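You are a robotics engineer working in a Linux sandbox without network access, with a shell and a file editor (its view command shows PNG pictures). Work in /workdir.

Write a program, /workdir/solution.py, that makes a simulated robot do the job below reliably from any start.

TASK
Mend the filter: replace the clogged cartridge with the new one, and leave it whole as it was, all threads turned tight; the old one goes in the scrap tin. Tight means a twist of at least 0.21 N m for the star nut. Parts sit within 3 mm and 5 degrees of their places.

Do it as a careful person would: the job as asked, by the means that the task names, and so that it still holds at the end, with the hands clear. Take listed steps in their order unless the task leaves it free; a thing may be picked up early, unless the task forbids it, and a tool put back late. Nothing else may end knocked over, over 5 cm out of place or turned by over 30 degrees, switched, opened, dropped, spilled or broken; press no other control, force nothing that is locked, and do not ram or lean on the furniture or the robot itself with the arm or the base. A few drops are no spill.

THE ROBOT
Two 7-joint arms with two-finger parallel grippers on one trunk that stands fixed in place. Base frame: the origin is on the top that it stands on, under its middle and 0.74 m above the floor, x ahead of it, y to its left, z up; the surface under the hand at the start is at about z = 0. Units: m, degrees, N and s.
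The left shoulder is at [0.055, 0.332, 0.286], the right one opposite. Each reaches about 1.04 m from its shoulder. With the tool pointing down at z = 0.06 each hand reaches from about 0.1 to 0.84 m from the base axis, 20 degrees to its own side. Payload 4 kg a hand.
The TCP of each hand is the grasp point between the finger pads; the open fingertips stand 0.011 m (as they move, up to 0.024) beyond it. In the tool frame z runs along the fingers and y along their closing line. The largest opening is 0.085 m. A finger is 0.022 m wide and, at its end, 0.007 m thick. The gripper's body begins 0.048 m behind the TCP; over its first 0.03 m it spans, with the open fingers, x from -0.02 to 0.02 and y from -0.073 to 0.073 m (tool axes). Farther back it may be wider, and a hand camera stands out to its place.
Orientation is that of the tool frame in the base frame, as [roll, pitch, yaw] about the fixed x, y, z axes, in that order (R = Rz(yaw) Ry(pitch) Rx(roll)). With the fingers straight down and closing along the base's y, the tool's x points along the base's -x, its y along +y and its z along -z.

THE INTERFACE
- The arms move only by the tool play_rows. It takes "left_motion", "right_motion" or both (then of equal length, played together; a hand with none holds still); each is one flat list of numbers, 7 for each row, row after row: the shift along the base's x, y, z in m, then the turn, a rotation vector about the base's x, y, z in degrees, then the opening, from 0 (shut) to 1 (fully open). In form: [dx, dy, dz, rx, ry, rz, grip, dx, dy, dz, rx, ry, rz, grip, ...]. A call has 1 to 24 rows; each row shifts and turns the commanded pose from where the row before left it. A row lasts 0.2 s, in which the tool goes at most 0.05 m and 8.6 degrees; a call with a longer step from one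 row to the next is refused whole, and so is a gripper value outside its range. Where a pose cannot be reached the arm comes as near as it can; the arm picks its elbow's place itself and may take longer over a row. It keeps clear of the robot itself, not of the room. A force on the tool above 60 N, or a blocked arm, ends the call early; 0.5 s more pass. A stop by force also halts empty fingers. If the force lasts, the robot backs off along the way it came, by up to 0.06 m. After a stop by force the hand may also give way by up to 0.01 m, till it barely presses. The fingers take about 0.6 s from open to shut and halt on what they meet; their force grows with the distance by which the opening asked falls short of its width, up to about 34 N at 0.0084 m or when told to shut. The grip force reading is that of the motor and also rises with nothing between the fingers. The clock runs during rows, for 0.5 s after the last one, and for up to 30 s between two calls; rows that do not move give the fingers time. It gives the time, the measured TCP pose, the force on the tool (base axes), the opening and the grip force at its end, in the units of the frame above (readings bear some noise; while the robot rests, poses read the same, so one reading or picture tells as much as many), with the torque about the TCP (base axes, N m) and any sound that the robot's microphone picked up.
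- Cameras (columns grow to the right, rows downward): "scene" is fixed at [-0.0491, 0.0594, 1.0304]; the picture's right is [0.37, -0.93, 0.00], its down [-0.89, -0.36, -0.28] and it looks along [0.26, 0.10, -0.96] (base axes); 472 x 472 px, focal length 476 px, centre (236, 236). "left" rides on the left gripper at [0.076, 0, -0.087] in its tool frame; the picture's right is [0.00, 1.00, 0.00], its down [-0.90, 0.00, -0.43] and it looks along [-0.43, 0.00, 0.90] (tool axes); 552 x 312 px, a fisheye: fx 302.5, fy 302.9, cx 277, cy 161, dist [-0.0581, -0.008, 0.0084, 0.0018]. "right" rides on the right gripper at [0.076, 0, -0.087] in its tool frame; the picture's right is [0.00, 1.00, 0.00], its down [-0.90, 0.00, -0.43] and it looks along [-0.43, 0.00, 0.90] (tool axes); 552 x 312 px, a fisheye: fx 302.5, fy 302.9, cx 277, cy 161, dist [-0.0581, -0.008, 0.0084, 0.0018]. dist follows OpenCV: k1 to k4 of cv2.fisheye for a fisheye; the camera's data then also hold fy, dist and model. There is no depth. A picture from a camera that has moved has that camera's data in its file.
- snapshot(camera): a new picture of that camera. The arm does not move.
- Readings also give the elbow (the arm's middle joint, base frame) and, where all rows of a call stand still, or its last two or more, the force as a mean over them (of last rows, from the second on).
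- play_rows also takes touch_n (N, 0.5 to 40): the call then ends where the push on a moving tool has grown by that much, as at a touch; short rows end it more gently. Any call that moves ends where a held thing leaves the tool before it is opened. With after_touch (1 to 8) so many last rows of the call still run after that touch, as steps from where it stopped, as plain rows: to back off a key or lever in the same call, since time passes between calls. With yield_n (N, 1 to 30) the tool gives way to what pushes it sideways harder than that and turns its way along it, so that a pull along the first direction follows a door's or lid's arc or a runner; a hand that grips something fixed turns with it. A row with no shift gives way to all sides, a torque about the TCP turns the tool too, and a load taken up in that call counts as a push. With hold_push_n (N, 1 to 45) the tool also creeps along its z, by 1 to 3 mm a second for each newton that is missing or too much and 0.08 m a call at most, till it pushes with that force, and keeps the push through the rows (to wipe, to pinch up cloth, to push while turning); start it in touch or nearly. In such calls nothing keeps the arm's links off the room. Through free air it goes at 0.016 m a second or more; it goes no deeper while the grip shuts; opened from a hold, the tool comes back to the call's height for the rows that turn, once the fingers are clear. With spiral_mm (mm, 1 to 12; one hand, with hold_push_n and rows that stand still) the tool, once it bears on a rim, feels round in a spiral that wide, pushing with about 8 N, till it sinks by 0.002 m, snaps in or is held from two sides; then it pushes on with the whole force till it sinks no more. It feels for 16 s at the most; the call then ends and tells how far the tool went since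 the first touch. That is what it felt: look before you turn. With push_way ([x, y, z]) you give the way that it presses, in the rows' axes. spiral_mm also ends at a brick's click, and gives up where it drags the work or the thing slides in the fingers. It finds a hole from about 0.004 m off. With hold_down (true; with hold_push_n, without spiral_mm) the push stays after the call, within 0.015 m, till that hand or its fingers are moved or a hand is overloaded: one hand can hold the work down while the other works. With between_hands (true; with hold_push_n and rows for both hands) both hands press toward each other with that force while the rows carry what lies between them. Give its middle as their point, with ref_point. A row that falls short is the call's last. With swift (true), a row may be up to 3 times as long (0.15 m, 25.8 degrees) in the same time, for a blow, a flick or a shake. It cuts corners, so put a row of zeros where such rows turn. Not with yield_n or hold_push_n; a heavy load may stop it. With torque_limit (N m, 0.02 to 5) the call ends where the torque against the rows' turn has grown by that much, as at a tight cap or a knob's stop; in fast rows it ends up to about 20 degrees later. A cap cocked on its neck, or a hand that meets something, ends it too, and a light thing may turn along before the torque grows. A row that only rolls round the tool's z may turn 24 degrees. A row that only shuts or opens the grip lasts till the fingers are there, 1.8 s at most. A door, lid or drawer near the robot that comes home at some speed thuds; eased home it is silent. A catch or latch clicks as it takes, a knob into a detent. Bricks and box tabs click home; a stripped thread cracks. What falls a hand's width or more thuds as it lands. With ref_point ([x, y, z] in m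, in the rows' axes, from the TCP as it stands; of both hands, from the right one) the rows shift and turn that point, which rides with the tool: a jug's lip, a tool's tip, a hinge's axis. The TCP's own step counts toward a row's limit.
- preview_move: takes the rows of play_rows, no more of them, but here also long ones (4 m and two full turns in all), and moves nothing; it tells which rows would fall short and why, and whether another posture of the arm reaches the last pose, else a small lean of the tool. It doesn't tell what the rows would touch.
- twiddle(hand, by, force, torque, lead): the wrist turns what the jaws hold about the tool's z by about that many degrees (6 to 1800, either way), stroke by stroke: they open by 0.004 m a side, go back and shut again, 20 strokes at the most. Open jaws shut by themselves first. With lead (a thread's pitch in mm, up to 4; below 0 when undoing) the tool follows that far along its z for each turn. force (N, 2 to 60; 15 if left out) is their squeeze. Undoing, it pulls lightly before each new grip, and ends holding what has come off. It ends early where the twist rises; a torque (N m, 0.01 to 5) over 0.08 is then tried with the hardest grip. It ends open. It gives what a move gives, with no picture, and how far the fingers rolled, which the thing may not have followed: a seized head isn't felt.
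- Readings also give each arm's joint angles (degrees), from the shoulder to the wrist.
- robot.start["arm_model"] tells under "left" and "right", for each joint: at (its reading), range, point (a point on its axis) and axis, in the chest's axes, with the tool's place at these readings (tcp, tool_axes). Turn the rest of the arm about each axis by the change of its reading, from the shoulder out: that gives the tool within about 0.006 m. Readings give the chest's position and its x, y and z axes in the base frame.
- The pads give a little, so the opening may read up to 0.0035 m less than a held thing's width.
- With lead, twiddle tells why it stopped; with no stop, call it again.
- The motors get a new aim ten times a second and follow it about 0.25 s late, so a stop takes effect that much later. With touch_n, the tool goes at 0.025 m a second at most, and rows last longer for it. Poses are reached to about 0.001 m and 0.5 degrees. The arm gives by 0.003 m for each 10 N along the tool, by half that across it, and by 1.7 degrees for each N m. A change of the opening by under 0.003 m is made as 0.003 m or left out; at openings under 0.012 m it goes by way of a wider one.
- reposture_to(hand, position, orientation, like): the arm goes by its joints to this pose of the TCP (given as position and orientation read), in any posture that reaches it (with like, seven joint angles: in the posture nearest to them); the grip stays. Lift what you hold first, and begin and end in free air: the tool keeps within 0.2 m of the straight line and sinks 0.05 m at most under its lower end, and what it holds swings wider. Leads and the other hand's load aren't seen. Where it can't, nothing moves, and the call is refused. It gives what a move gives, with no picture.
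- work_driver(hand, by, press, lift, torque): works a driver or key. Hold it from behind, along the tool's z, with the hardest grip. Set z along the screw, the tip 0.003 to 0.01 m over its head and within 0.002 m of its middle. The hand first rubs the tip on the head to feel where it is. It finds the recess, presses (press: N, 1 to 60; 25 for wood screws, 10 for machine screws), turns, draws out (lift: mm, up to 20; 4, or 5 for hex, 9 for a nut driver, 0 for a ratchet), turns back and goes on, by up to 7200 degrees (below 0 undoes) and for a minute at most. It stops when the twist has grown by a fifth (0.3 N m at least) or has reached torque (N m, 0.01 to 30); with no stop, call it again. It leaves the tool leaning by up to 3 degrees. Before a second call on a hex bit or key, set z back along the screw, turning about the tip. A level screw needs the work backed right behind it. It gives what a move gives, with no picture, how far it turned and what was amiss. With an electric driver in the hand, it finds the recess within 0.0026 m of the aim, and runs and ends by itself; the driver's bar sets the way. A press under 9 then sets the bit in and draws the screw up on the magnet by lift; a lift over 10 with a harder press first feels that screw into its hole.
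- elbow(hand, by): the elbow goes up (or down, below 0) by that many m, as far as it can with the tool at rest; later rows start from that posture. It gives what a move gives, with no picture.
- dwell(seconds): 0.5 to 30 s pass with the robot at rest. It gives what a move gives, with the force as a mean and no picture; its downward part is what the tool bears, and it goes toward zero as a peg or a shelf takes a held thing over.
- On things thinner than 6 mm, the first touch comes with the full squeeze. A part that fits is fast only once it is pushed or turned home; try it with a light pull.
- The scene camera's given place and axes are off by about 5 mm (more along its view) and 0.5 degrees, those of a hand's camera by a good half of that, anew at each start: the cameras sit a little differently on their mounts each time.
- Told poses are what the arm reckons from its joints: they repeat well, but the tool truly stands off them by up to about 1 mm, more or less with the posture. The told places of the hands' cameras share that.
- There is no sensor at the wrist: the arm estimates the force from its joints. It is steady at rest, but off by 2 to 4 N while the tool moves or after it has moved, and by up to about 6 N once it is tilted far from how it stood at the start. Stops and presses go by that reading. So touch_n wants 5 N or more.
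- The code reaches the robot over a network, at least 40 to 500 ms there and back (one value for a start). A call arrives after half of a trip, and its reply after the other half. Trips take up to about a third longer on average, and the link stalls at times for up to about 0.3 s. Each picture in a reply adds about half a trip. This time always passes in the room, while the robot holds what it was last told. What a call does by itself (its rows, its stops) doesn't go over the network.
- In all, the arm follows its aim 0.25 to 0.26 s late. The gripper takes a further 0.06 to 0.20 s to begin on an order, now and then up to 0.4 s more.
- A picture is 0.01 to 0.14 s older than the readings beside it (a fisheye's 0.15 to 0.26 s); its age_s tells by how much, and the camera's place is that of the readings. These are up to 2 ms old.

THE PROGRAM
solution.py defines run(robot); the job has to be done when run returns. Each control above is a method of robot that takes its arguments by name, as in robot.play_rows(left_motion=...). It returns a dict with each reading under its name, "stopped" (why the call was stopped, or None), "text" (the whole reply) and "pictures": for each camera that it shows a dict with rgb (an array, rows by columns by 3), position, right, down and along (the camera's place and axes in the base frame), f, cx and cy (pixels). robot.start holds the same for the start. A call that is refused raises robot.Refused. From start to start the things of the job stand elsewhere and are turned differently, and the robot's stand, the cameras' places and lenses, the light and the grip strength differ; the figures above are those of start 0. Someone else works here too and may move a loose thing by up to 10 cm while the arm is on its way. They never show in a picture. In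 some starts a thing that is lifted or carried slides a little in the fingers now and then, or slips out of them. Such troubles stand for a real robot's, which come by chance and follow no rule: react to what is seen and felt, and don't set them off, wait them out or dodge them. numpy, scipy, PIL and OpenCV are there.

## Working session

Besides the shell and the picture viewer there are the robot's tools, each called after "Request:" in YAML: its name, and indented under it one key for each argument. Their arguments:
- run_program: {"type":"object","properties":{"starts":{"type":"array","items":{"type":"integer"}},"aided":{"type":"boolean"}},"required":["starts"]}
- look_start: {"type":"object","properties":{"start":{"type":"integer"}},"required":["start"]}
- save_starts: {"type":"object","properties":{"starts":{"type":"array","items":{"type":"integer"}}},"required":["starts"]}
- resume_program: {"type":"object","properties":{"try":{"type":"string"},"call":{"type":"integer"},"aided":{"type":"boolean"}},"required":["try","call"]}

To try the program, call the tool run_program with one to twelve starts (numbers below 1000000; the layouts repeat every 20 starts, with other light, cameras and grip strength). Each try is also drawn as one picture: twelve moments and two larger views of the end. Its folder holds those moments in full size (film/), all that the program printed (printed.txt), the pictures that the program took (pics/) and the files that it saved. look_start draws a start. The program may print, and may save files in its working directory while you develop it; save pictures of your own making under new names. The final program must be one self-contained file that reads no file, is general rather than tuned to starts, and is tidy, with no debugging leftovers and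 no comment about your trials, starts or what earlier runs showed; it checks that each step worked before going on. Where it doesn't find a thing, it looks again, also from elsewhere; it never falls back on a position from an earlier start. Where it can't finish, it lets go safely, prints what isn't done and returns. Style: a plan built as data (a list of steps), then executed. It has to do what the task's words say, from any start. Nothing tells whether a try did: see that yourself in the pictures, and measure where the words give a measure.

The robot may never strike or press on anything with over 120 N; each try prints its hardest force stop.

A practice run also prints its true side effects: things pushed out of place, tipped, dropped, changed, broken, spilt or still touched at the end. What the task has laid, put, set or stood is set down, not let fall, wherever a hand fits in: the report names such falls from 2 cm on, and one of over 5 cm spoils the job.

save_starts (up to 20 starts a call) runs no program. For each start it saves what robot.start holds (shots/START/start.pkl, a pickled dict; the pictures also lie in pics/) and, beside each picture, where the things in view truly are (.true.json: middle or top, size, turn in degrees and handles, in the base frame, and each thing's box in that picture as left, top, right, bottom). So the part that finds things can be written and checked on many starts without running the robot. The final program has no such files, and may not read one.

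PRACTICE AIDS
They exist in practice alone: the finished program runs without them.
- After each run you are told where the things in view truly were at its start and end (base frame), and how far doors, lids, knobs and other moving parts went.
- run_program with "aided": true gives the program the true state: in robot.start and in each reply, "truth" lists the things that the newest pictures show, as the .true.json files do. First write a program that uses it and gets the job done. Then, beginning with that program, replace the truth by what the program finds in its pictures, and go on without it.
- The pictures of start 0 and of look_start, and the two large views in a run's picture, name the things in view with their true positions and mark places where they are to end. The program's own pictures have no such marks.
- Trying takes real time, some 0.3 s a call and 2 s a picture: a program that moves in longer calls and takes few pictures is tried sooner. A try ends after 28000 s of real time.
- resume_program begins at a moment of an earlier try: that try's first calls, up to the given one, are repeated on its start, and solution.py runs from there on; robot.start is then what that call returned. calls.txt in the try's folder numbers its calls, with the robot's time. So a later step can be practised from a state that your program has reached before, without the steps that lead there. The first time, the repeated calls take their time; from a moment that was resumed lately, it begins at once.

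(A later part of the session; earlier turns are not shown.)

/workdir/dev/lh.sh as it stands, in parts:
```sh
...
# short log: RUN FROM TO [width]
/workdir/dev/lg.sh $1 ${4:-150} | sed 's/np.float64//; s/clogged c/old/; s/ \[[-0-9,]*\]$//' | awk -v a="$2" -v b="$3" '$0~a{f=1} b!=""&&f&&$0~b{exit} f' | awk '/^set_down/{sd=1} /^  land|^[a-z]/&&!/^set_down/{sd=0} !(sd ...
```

Request:
run_program:
  starts: [100,112,114,102,106,107,109,110]
  aided: true

```text
start 100: the program ran to its end; ended at 2273 s after 804 calls; force stops 0; side effects: flt old was dropped, not set down; picture: runs/027_start100/film.png
truly, at the start (base frame, m): new cartridge middle [0.204, -0.147, 0.049], turned -167.0 degrees; clear sleeve middle [0.31, 0.05, 0.087], turned -90.0 degrees; filter head middle [0.31, 0.05, 0.155], turned -90.0 degrees; star nut middle [0.31, 0.108, 0.163], turned -90.0 degrees; star nut middle [0.31, -0.008, 0.163], turned -90.0 degrees; clogged cartridge middle [0.31, 0.05, 0.087], turned -90.0 degrees; flt scrap top [0.232, 0.348, 0.004], turned -53.0 degrees; wine filter leaflet middle [0.535, 0.167, 0.133], turned -103.0 degrees; scrap tin middle [0.232, 0.348, 0.02], turned -53.0 degrees
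truly, at the end (base frame, m): new cartridge middle [0.31, 0.05, 0.087], turned 164.0 degrees; clear sleeve middle [0.709, -0.17, 0.027], turned -166.0 degrees; filter head middle [0.42, -0.322, 0.019], turned 154.0 degrees; star nut middle [0.42, -0.195, 0.009], turned -63.0 degrees; star nut middle [0.347, -0.144, 0.009], turned -58.0 degrees; clogged cartridge middle [0.234, 0.323, 0.024], turned 26.0 degrees; flt scrap top [0.232, 0.347, 0.004], turned -53.0 degrees; scrap tin middle [0.232, 0.347, 0.02], turned -53.0 degrees
put the clogged cartridge in the scrap tin: the clogged cartridge slipped out of the fingers
fit the sleeve: the sleeve slipped out of the fingers
fit the sleeve: the sleeve is nowhere to be seen
fit the sleeve: the sleeve is nowhere to be seen
fit the sleeve: the sleeve is nowhere to be seen
fit the sleeve: the sleeve is nowhere to be seen
fit the sleeve: the sleeve is nowhere to be seen
Not done: fit the sleeve; fit the head; fit the left star nut; fit the right star nut; tighten the right star nut; tighten the left star nut; make sure that both nuts are tight; take the hands clear

start 112: the program ran to its end; ended at 1758 s after 938 calls; force stops 0; side effects: flt old was dropped, not set down; picture: runs/027_start112/film.png
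truly, at the start (base frame, m): new cartridge middle [0.209, 0.073, 0.049], turned 171.0 degrees; clear sleeve middle [0.31, 0.1, 0.087], turned -90.0 degrees; filter head middle [0.31, 0.1, 0.155], turned -90.0 degrees; star nut middle [0.31, 0.158, 0.163], turned -90.0 degrees; star nut middle [0.31, 0.042, 0.163], turned -90.0 degrees; clogged cartridge middle [0.31, 0.1, 0.087], turned -90.0 degrees; flt scrap top [0.227, 0.355, 0.004], turned -107.0 degrees; wine filter leaflet middle [0.516, 0.116, 0.133], turned -90.0 degrees
truly, at the end (base frame, m): new cartridge middle [0.31, 0.1, 0.087], turned 141.0 degrees; clear sleeve middle [0.31, 0.1, 0.087], turned -3.0 degrees; filter head middle [0.31, 0.1, 0.156], turned -91.0 degrees; star nut middle [0.31, 0.158, 0.163], turned -128.0 degrees; star nut middle [0.31, 0.042, 0.163], turned -71.0 degrees; clogged cartridge middle [0.236, 0.337, 0.024], turned -17.0 degrees; flt scrap top [0.228, 0.355, 0.004], turned -107.0 degrees; wine filter leaflet middle [0.516, 0.116, 0.133], turned -90.0 degrees; scrap tin middle [0.228, 0.355, 0.02], turned -107.0 degrees
put the clogged cartridge in the scrap tin: the clogged cartridge slipped out of the fingers
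fit the sleeve: the sleeve slipped out of the fingers
fit the right star nut: the right star nut slipped out of the fingers
The filter is mended.

start 114: the program ran to its end; ended at 2396 s after 954 calls; force stops 0; side effects: none; picture: runs/027_start114/film.png
truly, at the start (base frame, m): new cartridge middle [0.315, -0.228, 0.049], turned -87.0 degrees; clear sleeve middle [0.31, -0.05, 0.087], turned -90.0 degrees; filter head middle [0.31, -0.05, 0.155], turned -90.0 degrees; star nut middle [0.31, 0.008, 0.163], turned -90.0 degrees; star nut middle [0.31, -0.108, 0.163], turned -90.0 degrees; clogged cartridge middle [0.31, -0.05, 0.087], turned -90.0 degrees; flt scrap top [0.252, 0.269, 0.004], turned -94.0 degrees; wine filter leaflet middle [0.484, -0.182, 0.133], turned -90.0 degrees; scrap tin middle [0.252, 0.269, 0.02], turned -94.0 degrees
truly, at the end (base frame, m): new cartridge middle [0.31, -0.049, 0.087], turned -31.0 degrees; clear sleeve middle [0.004, 0.132, 0.029], turned -115.0 degrees; filter head middle [0.471, 0.131, 0.019], turned -60.0 degrees; star nut middle [0.315, 0.119, 0.009], turned 34.0 degrees; star nut middle [0.393, 0.131, 0.009], turned 46.0 degrees; clogged cartridge middle [0.253, 0.25, 0.053], turned 116.0 degrees; flt scrap top [0.252, 0.271, 0.004], turned -94.0 degrees
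put the clogged cartridge in the scrap tin: the clogged cartridge slipped out of the fingers
fit the sleeve: the sleeve slipped out of the fingers
fit the sleeve: the sleeve is nowhere to be seen
fit the sleeve: the sleeve is nowhere to be seen
fit the sleeve: the sleeve is nowhere to be seen
fit the sleeve: the sleeve is nowhere to be seen
fit the sleeve: the sleeve is nowhere to be seen
Not done: fit the sleeve; fit the head; fit the left star nut; fit the right star nut; tighten the right star nut; tighten the left star nut; make sure that both nuts are tight; take the hands clear

start 102: the program ran to its end; ended at 2258 s after 1121 calls; force stops 0; side effects: none; picture: runs/027_start102/film.png
truly, at the start (base frame, m): new cartridge middle [0.23, -0.132, 0.049], turned -53.0 degrees; clear sleeve middle [0.36, 0.0, 0.087], turned -90.0 degrees; filter head middle [0.36, 0.0, 0.155], turned -90.0 degrees; star nut middle [0.36, 0.058, 0.163], turned -90.0 degrees; star nut middle [0.36, -0.058, 0.163], turned -90.0 degrees; clogged cartridge middle [0.36, 0.0, 0.087], turned -90.0 degrees; flt scrap top [0.27, 0.266, 0.004], turned -129.0 degrees; scrap tin middle [0.27, 0.266, 0.02], turned -129.0 degrees; wine filter leaflet middle [0.627, -0.107, 0.133], turned -88.0 degrees
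truly, at the end (base frame, m): new cartridge middle [0.36, 0.0, 0.087], turned -23.0 degrees; clear sleeve middle [0.36, 0.0, 0.087], turned -24.0 degrees; filter head middle [0.36, -0.001, 0.156], turned -90.0 degrees; star nut middle [0.36, 0.058, 0.163], turned 17.0 degrees; star nut middle [0.36, -0.058, 0.163], turned -53.0 degrees; clogged cartridge middle [0.262, 0.249, 0.053], turned -105.0 degrees; flt scrap top [0.27, 0.266, 0.004], turned -129.0 degrees; scrap tin middle [0.27, 0.266, 0.02], turned -129.0 degrees; wine filter leaflet middle [0.627, -0.107, 0.133], turned -88.0 degrees
put the clogged cartridge in the scrap tin: the clogged cartridge slipped out of the fingers
fit the sleeve: the sleeve slipped out of the fingers
fit the right star nut: the right star nut slipped out of the fingers
The filter is mended.

start 106: the program ran to its end; ended at 1464 s after 619 calls; force stops 0; side effects: none; picture: runs/027_start106/film.png
truly, at the start (base frame, m): new cartridge middle [0.357, -0.336, 0.049], turned 169.0 degrees; clear sleeve middle [0.36, 0.0, 0.087], turned -90.0 degrees; filter head middle [0.36, 0.0, 0.155], turned -90.0 degrees; star nut middle [0.36, 0.058, 0.163], turned -90.0 degrees; star nut middle [0.36, -0.058, 0.163], turned -90.0 degrees; clogged cartridge middle [0.36, 0.0, 0.087], turned -90.0 degrees; flt scrap top [0.344, 0.192, 0.004], turned -77.0 degrees; scrap tin middle [0.344, 0.192, 0.02], turned -77.0 degrees; wine filter leaflet middle [0.601, 0.075, 0.133], turned -95.0 degrees
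truly, at the end (base frame, m): new cartridge middle [0.36, 0.0, 0.087], turned -101.0 degrees; clear sleeve middle [0.36, 0.0, 0.087], turned 83.0 degrees; filter head middle [0.36, 0.001, 0.156], turned -90.0 degrees; star nut middle [0.36, 0.058, 0.164], turned 31.0 degrees; star nut middle [0.359, -0.107, 0.013], turned 24.0 degrees; clogged cartridge middle [0.349, 0.198, 0.053], turned 70.0 degrees; flt scrap top [0.344, 0.192, 0.004], turned -77.0 degrees
put the clogged cartridge in the scrap tin: the clogged cartridge slipped out of the fingers
fit the sleeve: the sleeve slipped out of the fingers
fit the right star nut: the right star nut slipped out of the fingers
fit the right star nut: there is no room for a hand at the right star nut
fit the right star nut: there is no room for a hand at the right star nut
fit the right star nut: there is no room for a hand at the right star nut
fit the right star nut: there is no room for a hand at the right star nut
fit the right star nut: there is no room for a hand at the right star nut
Not done: fit the right star nut; tighten the right star nut; tighten the left star nut; make sure that both nuts are tight; take the hands clear

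start 107: the program ran to its end; ended at 1946 s after 998 calls; force stops 0; side effects: flt old was dropped, not set down; picture: runs/027_start107/film.png
truly, at the start (base frame, m): new cartridge middle [0.443, -0.251, 0.049], turned -138.0 degrees; clear sleeve middle [0.31, 0.05, 0.087], turned -90.0 degrees; filter head middle [0.31, 0.05, 0.155], turned -90.0 degrees; star nut middle [0.31, 0.108, 0.163], turned -90.0 degrees; star nut middle [0.31, -0.008, 0.163], turned -90.0 degrees; clogged cartridge middle [0.31, 0.05, 0.087], turned -90.0 degrees; flt scrap top [0.312, 0.308, 0.004], turned -75.0 degrees; wine filter leaflet middle [0.544, 0.176, 0.133], turned -93.0 degrees; scrap tin middle [0.312, 0.308, 0.02], turned -75.0 degrees
truly, at the end (base frame, m): new cartridge middle [0.31, 0.05, 0.087], turned -108.0 degrees; clear sleeve middle [0.31, 0.05, 0.087], turned 60.0 degrees; filter head middle [0.311, 0.05, 0.156], turned -90.0 degrees; star nut middle [0.31, 0.108, 0.163], turned 17.0 degrees; star nut middle [0.31, -0.008, 0.163], turned -4.0 degrees; clogged cartridge middle [0.314, 0.308, 0.053], turned -91.0 degrees; flt scrap top [0.312, 0.308, 0.004], turned -75.0 degrees; wine filter leaflet middle [0.544, 0.176, 0.133], turned -93.0 degrees; scrap tin middle [0.312, 0.308, 0.02], turned -75.0 degrees
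put the clogged cartridge in the scrap tin: the clogged cartridge slipped out of the fingers
fit the sleeve: the sleeve slipped out of the fingers
fit the right star nut: the right star nut slipped out of the fingers
The filter is mended.

start 109: the program ran to its end; ended at 1874 s after 1012 calls; force stops 0; side effects: none; picture: runs/027_start109/film.png
truly, at the start (base frame, m): new cartridge middle [0.297, -0.189, 0.049], turned 128.0 degrees; clear sleeve middle [0.36, 0.05, 0.087], turned -90.0 degrees; filter head middle [0.36, 0.05, 0.155], turned -90.0 degrees; star nut middle [0.36, 0.108, 0.163], turned -90.0 degrees; star nut middle [0.36, -0.008, 0.163], turned -90.0 degrees; clogged cartridge middle [0.36, 0.05, 0.087], turned -90.0 degrees; flt scrap top [0.297, 0.388, 0.004], turned -88.0 degrees; wine filter leaflet middle [0.619, 0.168, 0.133], turned -90.0 degrees
truly, at the end (base frame, m): new cartridge middle [0.36, 0.05, 0.087], turned 171.0 degrees; clear sleeve middle [0.36, 0.05, 0.087], turned 38.0 degrees; filter head middle [0.361, 0.049, 0.156], turned -90.0 degrees; star nut middle [0.36, 0.108, 0.163], turned 112.0 degrees; star nut middle [0.36, -0.008, 0.163], turned 74.0 degrees; clogged cartridge middle [0.3, 0.388, 0.053], turned -60.0 degrees; flt scrap top [0.297, 0.388, 0.004], turned -88.0 degrees; wine filter leaflet middle [0.619, 0.168, 0.133], turned -90.0 degrees; scrap tin middle [0.297, 0.388, 0.02], turned -88.0 degrees
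put the clogged cartridge in the scrap tin: the clogged cartridge slipped out of the fingers
fit the sleeve: the sleeve slipped out of the fingers
fit the right star nut: the right star nut slipped out of the fingers
The filter is mended.

start 110: the program ran to its end; ended at 2841 s after 1082 calls; force stops 0; side effects: flt old was dropped, not set down; picture: runs/027_start110/film.png
truly, at the start (base frame, m): new cartridge middle [0.377, -0.256, 0.049], turned -162.0 degrees; clear sleeve middle [0.36, -0.1, 0.087], turned -90.0 degrees; filter head middle [0.36, -0.1, 0.155], turned -90.0 degrees; star nut middle [0.36, -0.042, 0.163], turned -90.0 degrees; star nut middle [0.36, -0.158, 0.163], turned -90.0 degrees; clogged cartridge middle [0.36, -0.1, 0.087], turned -90.0 degrees; flt scrap top [0.304, 0.224, 0.004], turned -65.0 degrees; wine filter leaflet middle [0.585, -0.174, 0.133], turned -101.0 degrees; scrap tin middle [0.304, 0.224, 0.02], turned -65.0 degrees
truly, at the end (base frame, m): new cartridge middle [0.36, -0.1, 0.087], turned -41.0 degrees; clear sleeve middle [0.36, -0.1, 0.087], turned 103.0 degrees; filter head middle [0.36, -0.099, 0.156], turned -90.0 degrees; star nut middle [0.36, -0.042, 0.164], turned 101.0 degrees; star nut middle [0.345, -0.058, 0.041], turned 5.0 degrees; clogged cartridge middle [0.32, 0.266, 0.041], turned 48.0 degrees; flt scrap top [0.304, 0.224, 0.004], turned -66.0 degrees
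put the clogged cartridge in the scrap tin: the clogged cartridge slipped out of the fingers
fit the sleeve: the sleeve slipped out of the fingers
fit the right star nut: the right star nut slipped out of the fingers
fit the right star nut: the right star nut is nowhere to be seen
fit the right star nut: the right star nut is nowhere to be seen
fit the right star nut: the right star nut is nowhere to be seen
fit the right star nut: the right star nut is nowhere to be seen
fit the right star nut: the right star nut is nowhere to be seen
Not done: fit the right star nut; tighten the right star nut; tighten the left star nut; make sure that both nuts are tight; take the hands clear
```

```bash
cd /workdir; for s in 112 102 107 109; do sed 's/, /,/g; s/),(/ | /g; s/np.float64//g' runs/027_start$s/twist.txt; done; echo; for f in runs/01[2-7]*/log.txt runs/02[4-7]*/log.txt; do awk -v f=$(basename $(dirname $f)) '/^DROP/{d=1} /^(take|pick|set_down|insert)/{ph=$1; t=$NF} /^   #.*left the tool/{pos=$0; sub(/.*\} /,"",pos); sub(/ F .*/,"",pos)} /^TROUBLE.*slipped/{ if(!d) print f,$5,$6,$7,"in",ph,t,"at",$3,pos; d=0; pos=""}' $f; done | sed 's/ slipped\( out\)\?//'
```

```text
right star nut undo [(0.24,0.01,-0.2 | 0.23,0.07,-0.2 | 0.23,0.1,-0.3 | 0.09,0.08,-0.6 | 0.2,0.09,-0.5 | 0.14,0.16,0.0 | 0.18,0.16,-0.3 | 0.0,0.12,-0.1 | 0.02,0.15,-0.6 | 0.02,0.17,-0.7)]
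left star nut on [(0.06,0.01,0.2 | 0.07,0.05,0.2 | 0.09,0.1,0.2 | 0.04,0.06,0.4 | 0.03,0.04,0.3 | 0.08,0.06,0.4 | 0.14,0.05,0.4 | 0.17,0.03,0.3 | 0.1,0.06,0.6 | 0.16,0.06,0.5)]
right star nut undo [(0.22,0.0,0.1 | 0.4,0.08,0.2 | 0.29,0.05,-0.3 | 0.12,0.08,-0.3 | 0.32,0.13,-0.5 | 0.04,0.1,-0.5 | 0.12,0.17,-0.2 | 0.08,0.12,-0.2 | 0.19,0.14,-0.2 | 0.22,0.12,-0.1)]
left star nut on [(0.25,0.0,0.4 | 0.16,0.02,0.4 | 0.24,0.04,0.6 | 0.24,0.05,0.4 | 0.14,0.09,0.5 | 0.24,0.05,0.5 | 0.18,0.07,0.4 | 0.29,0.04,0.5 | 0.15,0.05,0.4 | 0.25,0.06,0.7)]
right star nut undo [(-0.03,0.0,0.1 | -0.07,0.2,0.1 | 0.16,0.14,-0.1 | 0.06,0.19,-0.3 | 0.03,0.19,-0.4 | -0.08,0.17,-0.3 | -0.2,0.19,-0.6 | -0.05,0.18,-0.2 | -0.1,0.2,-0.4 | 0.06,0.15,-0.4)]
left star nut on [(0.15,0.0,0.2 | 0.01,0.18,0.1 | 0.11,0.17,0.5 | -0.07,0.18,0.7 | 0.15,0.2,0.7 | 0.14,0.18,0.6 | 0.13,0.21,0.9 | 0.15,0.21,0.4 | 0.12,0.15,0.5 | 0.02,0.17,0.3)]
right star nut undo [(0.05,0.0,-0.2 | 0.09,0.06,-0.2 | 0.11,0.07,-0.2 | 0.02,0.09,-0.5 | -0.03,0.09,-0.5 | -0.09,0.08,-0.7 | 0.0,0.1,-0.7 | -0.08,0.15,-1.0 | -0.05,0.13,-0.8 | 0.02,0.1,-0.6)]
left star nut on [(0.04,0.0,-0.1 | -0.0,0.03,-0.0 | 0.03,0.06,0.3 | 0.09,0.05,0.4 | 0.07,0.08,0.4 | 0.08,0.02,0.3 | 0.08,0.1,0.2 | 0.07,0.03,0.5 | 0.06,0.03,0.4 | 0.01,0.06,0.3)]

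014_start35 sleeve in take 536s at 557s [296.3, -394.6, 179.4]
014_start35 sleeve in take 560s at 575s [296.4, -393.8, 186.0]
017_start43 head in take 570s at 594s [394.4, -394.8, 310.1]
017_start44 new cartridge in take 464s at 482s [453.3, 30.5, 296.6]
017_start46 right star nut in set_down 223s at 227s [381.5, -129.9, 311.3]
025_start74 clogged cartridge in pick 926s at 945s [494.4, 29.3, 188.5]
025_start74 clogged cartridge in pick 1404s at 1423s [494.5, 28.3, 190.3]
025_start76 sleeve in set_down 482s at 491s 
026_start81 clogged cartridge in pick 1907s at 1921s [360.9, -0.2, 227.2]
026_start83 sleeve in set_down 2604s at 2617s [484.2, 406.2, 310.9]
026_start83 sleeve in pick 2617s at 2856s [459.9, 388.7, 113.6]
```

```bash
cd /workdir; cat mk.sh; wc dev/p1_vision.py dev/p2_arm.py dev/p3_job.py; cat dev/p1_vision.py
```

```text
#!/bin/sh
cd /workdir; cat dev/p1_vision.py dev/p2_arm.py dev/p3_job.py > dev/sol.py
if [ "$1" = final ]; then cp dev/sol.py solution.py; else cat dev/sol.py dev/p9_debug.py > solution.py; fi
python -c "import solution"
  325  1911 15605 dev/p1_vision.py
  305  1759 14497 dev/p2_arm.py
  683  3756 34724 dev/p3_job.py
 1313  7426 64826 total
import contextlib
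import itertools
from dataclasses import dataclass, replace

import cv2
import numpy as np
from scipy.optimize import least_squares
from scipy.spatial import cKDTree
from scipy.spatial.transform import Rotation

X, Y, Z = np.eye(3)


def about(axis, degrees):
    """Rotation matrix (or a stack of them) about an axis."""
    return Rotation.from_rotvec(np.multiply.outer(degrees, axis), degrees=True).as_matrix()


def unit(vectors):
    return vectors / (np.linalg.norm(vectors, axis=-1, keepdims=True) + 1e-12)


def wrap(degrees, period=360.0):
    return (degrees + period / 2) % period - period / 2


@dataclass
class Pose:
    """Place and axes of a frame; a part's frame lies in the middle of its foot."""
    p: np.ndarray
    R: np.ndarray

    @staticmethod
    def upright(xy, z, yaw=0.0):
        return Pose(np.array([xy[0], xy[1], z], float), about(Z, yaw))

    @property
    def xy(self):
        return self.p[:2]

    @property
    def yaw(self):
        return float(np.degrees(np.arctan2(-self.R[0, 1], self.R[1, 1])))

    @property
    def tilt(self):
        return float(np.degrees(np.arccos(np.clip(self.R[2, 2], -1, 1))))

    def point(self, local):
        return np.asarray(local, float) @ self.R.T + self.p

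    def inverse(self):
        return Pose(-self.R.T @ self.p, self.R.T)

    def __matmul__(self, other):
        return Pose(self.point(other.p), self.R @ other.R)


# ---------------------------------------------------------------- shapes

UP, SIDE, UNDER = 90, 0, -90   # which way a face looks, as the elevation of its normal


def outline(points, out, faces):
    """Rows of point, tangent and the normals of the one or two faces that meet there."""
    normals = [np.cos(angle) * out + np.sin(angle) * Z for angle in np.radians([faces[0], faces[-1]])]
    return np.hstack([points, np.cross(Z, out), *normals])


def circle(radius, z, faces=(UP,), x=0.0, n=36):
    out = about(Z, np.arange(n) * 360 / n) @ X
    return outline(radius * out + [x, 0, z], out, faces)


def rectangle(length, width, z, faces=(UP,), spacing=0.007):
    sides = [(half * out + s * span * np.cross(Z, out) + z * Z, out)
             for axis, half, span in ((X, length / 2, width), (Y, width / 2, length)) for out in (axis, -axis)
             for s in np.linspace(-0.42, 0.42, round(span / spacing))]
    return outline(*map(np.array, zip(*sides)), faces)


def flank(radius, low, high, n):
    """Rows of signed radius and height along both sides of a cylinder, whose outline moves with the eye."""
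    return np.array(list(itertools.product((-radius, radius), np.linspace(low, high, n))))


def patch(colour, *outlines):
    return colour, np.vstack(outlines)


class Shape:
    """What a thing looks like: its outlines, and patches of points with the colour that they show."""

    def __init__(self, height, outlines, patches, flanks=np.empty((0, 2))):
        self.middle = height / 2 * Z
        self.edges, self.patches, self.flanks = np.vstack(outlines), patches, flanks
        self.oblong = not len(flanks)

    def flank_points(self, eyes, spread=1.0):
        """For each eye, the points of the flanks as it sees them, or points that much farther from the axis."""
        radii, heights = self.flanks.T
        return unit(np.cross(Z, eyes))[:, None] * spread * radii[:, None] + np.outer(heights, Z)


def tube_shape(colour, height, radius, bore, cap):
    ends = [circle(r, z, faces, n=n) for z, end in ((height, UP), (0, UNDER))
            for r, faces, n in ((radius, (end, SIDE), 36), (bore, (end,), 24))]
    seams = [circle(radius, z, (SIDE,), n=18) for z in (cap, height - cap)]
    paint = [circle((radius + bore) / 2, z, (end,), n=8) for z, end in ((height, UP), (0, UNDER))]
    paint += [circle(radius, share * height, (SIDE,), n=6) for share in (0.2, 0.5, 0.8)]
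    return Shape(height, ends + seams, [patch(colour, *paint)], flank(radius, 0.003, height - 0.003, 16))


ROD = 0.058   # from the filter's middle to each of its threaded rods
NUT_SHAPE = Shape(0.018, [circle(0.014, 0.0178, (UP, SIDE)), circle(0.004, 0.018, n=18),
                          circle(0.0139, 0.006, (SIDE, UNDER)), circle(0.0088, 0.0, (-45, UNDER), n=24),
                          circle(0.004, 0.0, (UNDER,), n=18)],
                  [patch("black", circle(0.009, 0.012, (UP, UNDER), n=8), circle(0.009, 0.012, (SIDE,), n=6))],
                  np.vstack([flank(0.0142, 0.008, 0.016, 4), flank(0.0088, 0.001, 0.003, 2)]))
PLATE = [rectangle(0.143, 0.061, 0.0165), circle(0.0118, 0.0356, n=24)]
PLATE_PAINT = patch("blue", rectangle(0.08, 0.048, 0.017, spacing=0.025))
HEAD_SHAPE = Shape(0.037, PLATE + [circle(0.0052, 0.017, x=x, n=14) for x in (-ROD, ROD)], [PLATE_PAINT])
CLOSED_SHAPE = Shape(0.037, PLATE + [circle(r, 0.035, x=x, n=18) for x in (-ROD, ROD) for r in (0.004, 0.014)],
                     [PLATE_PAINT, patch("black", *[circle(0.009, 0.035, x=x, n=4) for x in (-ROD, ROD)])])
SLEEVE_SHAPE = tube_shape("grey", 0.11, 0.0292, 0.0248, 0.014)
NEW_SHAPE, OLD_SHAPE = (tube_shape(colour, 0.097, 0.0196, 0.0076, 0.016) for colour in ("white", "purple"))
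TIN_SHAPE = Shape(0.04, [rectangle(0.1565, 0.1265, 0.04)],
                  [patch("grey", rectangle(0.14, 0.11, 0.04, spacing=0.04)),
                   patch("wood", rectangle(0.2, 0.17, 0.02, spacing=0.05))])


# ---------------------------------------------------------------- pictures

SEEN = 0.55        # least score of a fit that counts as the thing itself, wherever one picture shows it
CONFIRMED = 0.48   # the same where the thing is expected, or where several pictures agree


def ramp(value, zero, one):
    return np.clip((value - zero) / (one - zero), 0, 1)


class View:
    """A picture of a hand's fisheye camera; mount corrects the camera's told place and axes."""

    def __init__(self, picture, mount):
        u, _, vt = np.linalg.svd(np.column_stack([picture[k] for k in ("right", "down", "along")]))
        self.told = Pose(np.array(picture["position"], float), u @ vt)
        self.focal = np.array([picture["f"], picture["fy"]])
        self.centre = np.array([picture["cx"], picture["cy"]]) - 0.5
        self.dist = np.array(picture["dist"], float)
        self.remount(mount)
        log = np.log(np.asarray(picture["rgb"], np.float32) + 8)
        red, green, blue = cv2.split(log)
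        self.tones = cv2.merge([(red + green + blue) / 3, red - blue, green - (red + blue) / 2])
        self.size = np.array(log.shape[1::-1])
        self.colours = self._colours()
        self.edges = {blur: self._edges(blur) for blur in (0.8, 2.0)}

    def remount(self, mount):
        self.camera = self.told @ Pose(mount[:3], Rotation.from_rotvec(mount[3:]).as_matrix())

    def project(self, points):
        q = (points - self.camera.p) @ self.camera.R
        r = np.hypot(q[..., 0], q[..., 1]) + 1e-12
        angle = np.arctan2(r, q[..., 2])
        a2, k = np.minimum(angle, 1.3) ** 2, self.dist
        bent = angle * (1 + a2 * (k[0] + a2 * (k[1] + a2 * (k[2] + a2 * k[3]))))
        return q[..., :2] * (bent / r)[..., None] * self.focal + self.centre

    def inside(self, pixels):
        return ((pixels > 1) & (pixels < self.size - 2)).all(-1)

    @staticmethod
    def sample(image, pixels):
        pixels = pixels.astype(np.float32)
        return cv2.remap(image, pixels[..., 0], pixels[..., 1], cv2.INTER_LINEAR)

    def _colours(self):
        """How well each pixel fits each colour, judged against the bench's wood in the same picture."""
        tones = cv2.GaussianBlur(self.tones, (0, 0), 0.9)
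        pixels = self.project(np.mgrid[0.1:0.6:0.008, -0.55:0.5:0.008, 0:1][..., 0].transpose(1, 2, 0))
        bench = self.sample(tones, pixels)[self.inside(pixels)]
        warm = bench[bench[:, 1] > np.percentile(bench[:, 1], 90) - 0.16]
        light, warmth, green = cv2.split(tones - np.median(warm, 0).astype(np.float32))
        grey = ramp(warmth, -0.1, -0.22) * ramp(warmth, -0.9, -0.65) * ramp(green, -0.2, -0.12)
        return {"wood": ramp(abs(warmth), 0.22, 0.14) * ramp(abs(green), 0.1, 0.06) * ramp(light, -1.2, -0.9),
                "blue": ramp(warmth, -0.55, -0.8),
                "purple": ramp(green, -0.12, -0.2),
                "grey": grey,
                "white": grey * ramp(light, 0.0, 0.3),
                "black": grey * ramp(light, 0.45, 0.15)}

    def _edges(self, blur):
        """Edge strength from 0 to 1 as a vector at twice the angle of the edge's normal."""
        tones = cv2.GaussianBlur(self.tones * np.float32([1, 0.5, 1]), (0, 0), blur)
        gx, gy = (cv2.Scharr(tones, -1, *order, scale=1 / 32) for order in ((1, 0), (0, 1)))
        doubled = np.dstack([(gx * gx - gy * gy).sum(2), 2 * (gx * gy).sum(2)])
        strength = np.sqrt(np.linalg.norm(doubled, axis=2, keepdims=True)) + 1e-6
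        return doubled / (strength * (strength + 0.08 / blur))

    def eyes(self, places, axes):
        """The camera's place in the frame of each pose."""
        return np.einsum("ni,nij->nj", self.camera.p - places, axes)

    @staticmethod
    def facing(rows, eyes):
        """For each eye and each row of an outline, the cosine under which the better of its faces is seen."""
        heights = [eyes @ normals.T - (normals * rows[:, :3]).sum(1) for normals in (rows[:, 6:9], rows[:, 9:])]
        return np.maximum(*heights) / np.linalg.norm(eyes - rows[:, :3].mean(0), axis=1, keepdims=True)

    def colour_score(self, shape, places, axes):
        """For each pose, how well the colours fit, from 0 to 1; up to twice that where they end at the flanks."""
        def tint(colour, local):
            return self.sample(self.colours[colour], self.project(local @ axes.transpose(0, 2, 1) + places[:, None]))

        eyes, scores = self.eyes(places, axes), []
        for colour, rows in shape.patches:
            shown = ramp(self.facing(rows, eyes), 0.3, 0.9)
            scores.append((tint(colour, rows[:, :3]) * shown).sum(1) / (shown.sum(1) + 1e-6))
        spill = 1 if shape.oblong else tint(shape.patches[0][0], shape.flank_points(eyes, 1.4)[:, ::3]).mean(1)
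        return np.min(scores, 0) * (2 - spill)

    def edge_score(self, shape, places, axes, blur):
        """For each pose, how well the picture's edges run along those of the shape's outlines that show."""
        eyes, heights = self.eyes(places, axes), shape.flanks[:, 1]
        aside = np.linalg.norm(eyes[:, :2], axis=1, keepdims=True)
        local = np.hstack([np.tile(shape.edges[:, :3], (len(eyes), 1, 1)), shape.flank_points(eyes)])
        tangents = np.vstack([shape.edges[:, 3:6], np.tile(Z, (len(heights), 1))])
        shown = np.hstack([ramp(self.facing(shape.edges, eyes), 0, 0.15),
                           aside / np.hypot(aside, eyes[:, 2:] - heights)])
        points = local @ axes.transpose(0, 2, 1) + places[:, None]
        pixels = self.project(points)
        run = self.project(points + 1e-4 * tangents @ axes.transpose(0, 2, 1)) - pixels
        du, dv = run[..., 0], run[..., 1]
        edges = self.sample(self.edges[blur], pixels)
        agree = (edges[..., 0] * (dv * dv - du * du) - edges[..., 1] * 2 * du * dv) / (du * du + dv * dv + 1e-12)
        return (agree * shown).sum(1) / (shown.sum(1) + 1e-6)


def fit(views, shape, pose, freedoms, pivot=None):
    """Best pose and its score by a shrinking grid search.

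    A freedom is ("shift" or "turn", axis in the base frame, reach, first step); turns go about the pivot,
    a point of the part, or else about its middle.
    """
    pivot = shape.middle if pivot is None else pivot
    for level in range(5):
        grids = [step * np.arange(-round(reach / step), round(reach / step) + 1) if level == 0
                 else step * 0.5 ** level * np.arange(-2, 3) for _, _, reach, step in freedoms]
        values = np.array(list(itertools.product(*grids)))
        centres, axes = np.tile(pose.point(pivot), (len(values), 1)), np.tile(pose.R, (len(values), 1, 1))
        for (kind, axis, _, _), value in zip(freedoms, values.T):
            if kind == "shift":
                centres += np.outer(value, axis)
            else:
                axes = about(axis, value) @ axes
        places = centres - axes @ pivot
        scores = np.mean([view.edge_score(shape, places, axes, 2.0 if level < 1 else 0.8)
                          + 0.2 * view.colour_score(shape, places, axes) for view in views], 0)
        best = int(np.argmax(scores))
        pose = Pose(places[best], axes[best])
    return pose, float(scores[best])


def best_of(found):
    return max(found, key=lambda match: match[1], default=(None, 0.0))


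def flat(reach, step=0.0015, swing=0):
    """The freedoms of a thing on a level top."""
    return [("shift", X, reach, step), ("shift", Y, reach, step)] + [("turn", Z, swing, swing / 2)] * bool(swing)


def search(view, shape, rests, low, high, possible=None):
    """Where between two corners the picture may show the shape, with scores.

    rests are its poses at the origin; possible tells which places of its middle are worth a look.
    """
    middle = rests[0].point(shape.middle)
    step = (5 if shape.oblong else 2.3) * max(view.camera.p[2] - 2 * middle[2] + rests[0].p[2], 0.1) / view.focal[0]
    grid = np.mgrid[low[0]:high[0]:step, low[1]:high[1]:step, 0:1].reshape(3, -1).T
    grid = grid[view.inside(view.project(grid + middle))]
    if possible:
        grid = grid[possible(grid + middle)]
    rough = []
    for rest, first in itertools.product(rests, range(0, len(grid), 8000)):
        places = grid[first:first + 8000] + rest.p
        axes = np.tile(rest.R, (len(places), 1, 1))
        colour = view.colour_score(shape, places, axes)
        keep = np.flatnonzero(colour > 0.35)
        if len(keep):
            scores = view.edge_score(shape, places[keep], axes[keep], 2.0) + 0.3 * colour[keep]
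            rough += [(scores[i], Pose(places[keep[i]], rest.R)) for i in np.argsort(-scores)[:40]]
    seeds = []
    for _, pose in sorted(rough, key=lambda entry: -entry[0]):
        if len(seeds) < 6 and all(np.linalg.norm(pose.point(shape.middle) - seed.point(shape.middle)) > 0.02
                                  for seed in seeds):
            seeds.append(pose)
    return [fit([view], shape, seed, flat(2 * step, step / 2, 180 / len(rests) * (len(rests) > 1)))
            for seed in seeds]


def solve_mount(views, head):
    """The camera's mounting error and the head's pose that make all views of the closed filter agree."""
    marks = np.array([[x, y, 0.017] for x in (-0.07, 0.07) for y in (-0.03, 0.03)]
                     + [[x, 0, 0.035] for x in (-ROD, 0, ROD)])
    mount = np.zeros(6)

    def misfit(guess):
        points = Pose.upright(guess[6:8], head.p[2], guess[8]).point(marks)
        for view in views:
            view.remount(guess[:6])
        return np.concatenate([guess[:3] / 0.004, guess[3:6] / 0.006]
                              + [(view.project(points) - pixels).ravel() / 1.5 for view, pixels in zip(views, seen)])

    for reach in (0.018, 0.004):
        fits = []
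        for view in views:
            view.remount(mount)
            fits.append(fit([view], CLOSED_SHAPE, head,
                            flat(reach, 0.002) + [("shift", Z, 0.004, 0.004), ("turn", Z, 1.5, 1.5)]))
        seen = [view.project(pose.point(marks)) for view, (pose, _) in zip(views, fits)]
        best = least_squares(misfit, [*mount, *head.xy, head.yaw], x_scale=[0.001] * 8 + [1], loss="soft_l1").x
        mount, head = best[:6], Pose.upright(best[6:8], head.p[2], best[8])
    return mount, head, float(np.median([score for _, score in fits]))
```

```bash
cd /workdir; cat dev/p2_arm.py
```

```text
# ---------------------------------------------------------------- arms

class Trouble(Exception):
    """A step went wrong in a way that another go at it may mend."""


class OutOfReach(Trouble):
    """The arm did not get to a pose, though nothing touched it."""


DOWN = np.diag([-1.0, 1.0, -1.0])
STROKE = 0.085   # widest opening of the jaws
TIP = 0.024      # how far the shut fingertips stand beyond the TCP
PAD = 0.012      # how far the spot of the pads that grips stands beyond the TCP
NEAR, OVER, HIGH = 0.25, 0.31, 0.42   # TCP heights for a close, a plain and a wide view of the bench
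LANE = 0.35      # x along which loads are carried, since tall things may stand farther back
STEEP = (-50, 40)                     # the two leans, a quarter turn apart, at which a hand still clears the bench
UPPER_ARM, FOREARM, HAND = 0.42, 0.3145, 0.309
EYE = np.array([0.076, 0.0, -0.087])  # the hand's camera in the tool frame


def tool_axes(heading, lean=0.0):
    """Fingers down, turned by heading about the vertical, then leant so that the camera's side rises."""
    return about(Z, heading) @ DOWN @ about(Y, lean)


def upright_lean(axes):
    """The lean at which a part that has these axes in the tool frame stands upright."""
    return float(np.degrees(np.arctan2(axes[0, 2], -axes[2, 2])))


def rest_tilts(upright):
    """The tilts in which a part can be set down when it would stand at that lean, the least first."""
    return [tilt for tilt in (0, 90, 180) if STEEP[0] - 10 < upright - np.sign(upright) * tilt < STEEP[1] + 10]


def hand_balls(opening):
    """Middles and radii of balls that cover the fingers, the camera and the wrist, in the tool frame."""
    half = opening / 2
    slices = [(0.011, half + 0.008, 0.02), (0.011, half + 0.014, 0.0), (0.018, half + 0.028, -0.022),
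              (0.02, 0.073, -0.048), (0.02, 0.035, -0.048), (0.02, 0.0, -0.048), (0.02, 0.073, -0.08)]
    fingers = [(sx * x, sy * y, z, 0) for x, y, z in slices for sx in (-1, 1) for sy in (-1, 1)]
    camera = [(x, side * y, z, radius) for side in (-1, 1)
              for x, y, z, radius in ((0.076, 0.008, -0.1, 0.023), (0.065, 0.028, -0.162, 0.025))]
    wrist = [(0, 0, z, 0.043) for z in np.arange(-0.11, -0.35, -0.03)]
    return np.array(fingers + camera + wrist + [(-0.035, 0, -0.104, 0.031)])


class Arm:
    """One arm: keeps the commanded pose, the last readings and what the hand holds."""

    def __init__(self, robot, side):
        self.robot, self.side = robot, side
        self.sign = 1 if side == "left" else -1
        self.shoulder = np.array([0.06, 0.33 * self.sign, 0.286])
        self.mount = np.zeros(6)
        self.stowed = False
        self.load = self.held = None   # the part in the hand, and its pose in the tool frame
        self.reply = robot.start
        self.grip = min(self.width / STROKE, 1.0)
        self.resync()

    @property
    def tool(self):
        turn = Rotation.from_euler("xyz", self.reply[f"{self.side}_orientation"], degrees=True)
        return Pose(np.array(self.reply[f"{self.side}_position"], float), turn.as_matrix())

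    @property
    def width(self):
        return self.reply[f"{self.side}_width"]

    @property
    def joints(self):
        return self.reply[f"{self.side}_joint angles"]

    def resync(self):
        self.aim = self.tool
        rough = self.mid_heading(self.aim.p) - self.sign * self.joints[6]
        self.heading = rough + wrap(self.aim.yaw - rough)
        self.lean = upright_lean(self.aim.R.T)

    # ------------------------------------------------------------ reach

    def bearing(self, places):
        way = np.asarray(places)[..., :2] - self.shoulder[:2]
        return np.degrees(np.arctan2(way[..., 1], way[..., 0]))

    def mid_heading(self, places):
        """The heading at which the wrist is in the middle of its roll: the camera looks towards the shoulder."""
        return self.bearing(places) + 180 * self.sign

    def wound(self, heading, places):
        """How far from the middle of its roll the wrist is at a heading."""
        return wrap(heading - self.mid_heading(places))

    def reserve(self, places, axes):
        """The reserve of reach with the elbow up; below 0 where a joint would be at its end."""
        wrist = places - HAND * axes[:, 2]
        way = wrist - self.shoulder
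        span = np.linalg.norm(way, axis=-1, keepdims=True)
        side, ahead = unit(np.cross(Z, way)), way / span
        share = np.clip((UPPER_ARM ** 2 + span ** 2 - FOREARM ** 2) / (2 * UPPER_ARM * span), -1, 1)
        forearm = unit(way - UPPER_ARM * (share * ahead + np.sqrt(1 - share ** 2) * np.cross(ahead, side)))
        hinge = unit(np.cross(forearm, axes[:, 2]))
        twist, bend, roll = np.degrees(np.arccos(np.clip(
            [(hinge * side).sum(-1), forearm @ axes[:, 2], -hinge @ axes[:, 1]], -1, 1)))
        apart = np.linalg.norm(np.array([places, wrist])[..., :2] - self.shoulder[:2] * [1, -1], axis=-1).min(0) > 0.19
        easy = (twist < 100) & (bend > 15) & (bend < 114) & (roll < 156) & apart
        return np.where(easy, np.minimum(span - 0.243, 0.725 - span)[..., 0], -1)

    def reach(self, places, heading, lean):
        """The least reserve on the way to TCP places: upright high above them, leaning there, and down."""
        above = places * [1, 1, 0] + OVER * Z
        way = [(above, 0), (above, lean / 2), (above, lean), (places, lean)]
        return np.min([self.reserve(at, tool_axes(heading, tip)) for at, tip in way], 0)

    # ------------------------------------------------------------ rows

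    def look(self):
        return View(self.robot.snapshot(camera=self.side)["pictures"][self.side], self.mount)

    def call(self, control, **arguments):
        """Runs a control and tells whether it was stopped."""
        try:
            self.reply, self.stowed = control(**arguments), False
        except self.robot.Refused as refusal:
            self.resync()
            raise Trouble(f"the {self.side} arm refused a move: {refusal}") from refusal
        stopped = bool(self.reply["stopped"])
        if stopped:
            self.resync()
        if self.load and abs(self.width - self.load.width) > 0.007:
            part, self.load = self.load, None
            part.pose, part.lost = Pose.upright(self.tool.xy, 0.0, (self.tool @ self.held).yaw), True
            raise Trouble(f"the {part.name} slipped out of the fingers")
        return stopped

    def play(self, rows, **options):
        for first in range(0, len(rows), 24):
            motion = [float(value) for row in rows[first:first + 24] for value in row]
            if self.call(self.robot.play_rows, **{f"{self.side}_motion": motion}, **options):
                return True
        return False

    def still(self, count=1):
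        return [[0, 0, 0, 0, 0, 0, self.grip]] * count

    def jaws(self, opening):
        self.grip = min(opening / STROKE, 1.0)
        return self.still()

    def line(self, place, heading=None, lean=None, step=0.04):
        """Rows that take the commanded pose to a place, turning on the way."""
        heading = self.heading if heading is None else heading
        lean = self.lean if lean is None else lean
        shift = np.asarray(place, float) - self.aim.p
        turn, tip = heading - self.heading, lean - self.lean
        skew = Rotation.from_matrix(self.aim.R @ tool_axes(self.heading, self.lean).T).as_rotvec(degrees=True)
        count = int(max(np.linalg.norm(shift) / step, (np.hypot(turn, tip) + np.linalg.norm(skew)) / 7.0)) + 1
        rows = []
        for share in np.arange(1, count + 1) / count:
            axes = about(skew, 1 - share) @ tool_axes(self.heading + share * turn, self.lean + share * tip)
            rows.append([*shift / count, *Rotation.from_matrix(axes @ self.aim.R.T).as_rotvec(degrees=True),
                         self.grip])
            self.aim = Pose(self.aim.p + shift / count, axes)
        self.heading, self.lean = heading, lean
        return rows

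    def rise(self, by, step=0.04):
        return self.line(self.aim.p + by * Z, step=step)

    def roll(self, by):
        """Rows that only turn the upright tool about its own axis."""
        count = int(abs(by) / 23.5) + 1
        self.heading += by
        self.aim = Pose(self.aim.p, about(Z, by) @ self.aim.R)
        return [[0, 0, 0, 0, 0, by / count, self.grip]] * count

    def go(self, rows):
        """Plays rows that should meet nothing."""
        if self.play(rows + self.still()):
            raise Trouble(f"the {self.side} arm was stopped: {self.reply['stopped']}")

    # ------------------------------------------------------------ moves

    def move(self, place, heading=None, lean=None, step=0.04):
        """Goes to a pose through free air, and makes up for what the arm falls short."""
        heading = self.heading if heading is None else heading
        lean = self.lean if lean is None else lean
        for allowed in (0.002, 0.002, 0.005):
            self.go(self.line(place, heading, lean, step))
            if np.linalg.norm(self.reply[f"{self.side}_contact_force"]) > 15:
                self.resync()
                raise Trouble(f"the {self.side} hand met something on its way")
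            miss = self.tool.inverse() @ self.aim
            if np.linalg.norm(miss.p) + 0.05 * Rotation.from_matrix(miss.R).magnitude() < allowed:
                return
            self.resync()
        raise OutOfReach(f"the {self.side} arm fell short of its aim")

    def lift(self, z=OVER):
        """Goes straight up to a height, and stands the tool upright there."""
        rows, by = [], z - self.aim.p[2]
        if by > 0.002:
            rows += self.rise(by, 0.03)
        if abs(self.lean) > 3:
            rows += self.line(self.aim.p, lean=0)
        if rows:
            self.go(rows)

    def travel(self, xy, heading, z=OVER):
        """Up, then across with the tool upright; a load goes gently and keeps to the lane."""
        self.lift()
        self.untangle()
        corners = [(LANE, y) for x, y in (self.aim.xy, xy) if x > LANE + 0.03]
        detour = self.load and abs(xy[1] - self.aim.p[1]) > 0.03
        for stop in [*corners, xy] if detour else [xy]:
            self.move(np.array([*stop, z]), self.mid_heading(stop) + self.wound(heading, xy), 0,
                      0.022 if self.load else 0.04)
            self.untangle()

    def untangle(self):
        """The arm's first and third joints can wind up against their stops; this gives them their play back."""
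        if max(abs(self.joints[0]), abs(self.joints[2]) - 25) > (165 if self.load else 120):
            place, heading = self.aim.p, self.heading
            like = [-self.sign * self.bearing(place), 15, 0, 90, 0, 75, -self.sign * self.wound(heading, place)]
            self.lift(OVER + 0.05)
            with contextlib.suppress(self.robot.Refused):
                self.reply = self.robot.reposture_to(
                    hand=self.side, position=self.reply[f"{self.side}_position"],
                    orientation=self.reply[f"{self.side}_orientation"], like=[float(angle) for angle in like])
            self.resync()
            self.move(place, self.heading + wrap(heading - self.heading), 0)

    def centre(self, xy, point=(0, 0, 0)):
        """Corrects the aim until a point that rides with the tool stands over xy."""
        for _ in range(3):
            miss = np.append(xy - self.tool.point(point)[:2], 0)
            if np.linalg.norm(miss) < 0.0005:
                return
            self.go(self.line(self.aim.p + 0.8 * miss))

    def lower(self, z, force=8):
        """Down to a height or to the first touch; gives the height reached."""
        self.play(self.line([*self.aim.xy, z], step=0.005), touch_n=force)
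        return self.tool.p[2]

    def stow(self):
        if not self.stowed:
            xy = (0.27, 0.46 * self.sign)
            self.travel(xy, self.mid_heading(xy), HIGH)
            self.stowed = True

    # ------------------------------------------------------------ the load

    def lean_for(self, tilt):
        upright = upright_lean(self.held.R)
        return float(np.clip(upright - np.sign(upright) * tilt, STEEP[0] - 2, STEEP[1] + 5))

    def sole(self, axes):
        """From the TCP of a tool with these axes to the spot that the load would rest on."""
        return axes @ self.held.point(self.load.shape.middle) - self.load.depth(axes @ self.held.R) * Z

    def check_hold(self):
        """Measures how the load sits between the fingers; it may have slid or tipped about their pads."""
        view, shape, tool = self.look(), self.load.shape, self.tool
        x, y, _ = tool.R.T
        top = 2 * shape.middle
        near = fit([view], shape, tool @ self.held, [("shift", x, 0.004, 0.001), ("shift", y, 0.002, 0.001)])
        slide = [("shift", x, 0.021, 0.0015), ("shift", unit(near[0].point(top) - view.camera.p), 0.02, 0.004)]
        slid = fit([view], shape, near[0], slide)
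        tipped = fit([view], shape, near[0], slide + [("turn", y, 21, 3)], top)
        pose, score = best_of([near, (slid[0], slid[1] - 0.04), (tipped[0], tipped[1] - 0.09)])
        if score > CONFIRMED:
            self.held = tool.inverse() @ pose
        return view

    def hover(self, spot, z, tilt=0):
        """Brings the load, in that tilt, down over a spot to a height, and makes up for a slide on the way."""
        for _ in range(3):
            lean = self.lean_for(tilt)
            axes = tool_axes(self.heading, lean)
            place = np.array([*spot[:2], z]) - self.sole(axes)
            self.go(self.line([*place[:2], max(place[2], self.aim.p[2])], lean=lean))
            self.move(place, step=0.025)
            self.check_hold()
            if np.linalg.norm(place + self.sole(axes) - [*spot[:2], z]) < 0.002 and abs(self.lean_for(tilt) - lean) < 2:
                return

    def land(self, z):
        """Lowers the load towards a height; gives by how much it stays above it."""
        sole = self.sole(self.tool.R)[2]
        return self.lower(self.aim.p[2] - (self.tool.p[2] + sole - z) - 0.005) + sole - z

    def feel_in(self):
        """Feels round for the hole under the load and presses it in lightly."""
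        self.play(self.still(2), hold_push_n=8, spiral_mm=5, push_way=[0, 0, -1])
        self.resync()

    def let_go(self):
        part, self.load = self.load, None
        part.pose = self.tool @ self.held
        self.go(self.jaws(part.width + 0.012) + self.jaws(part.opening))
```

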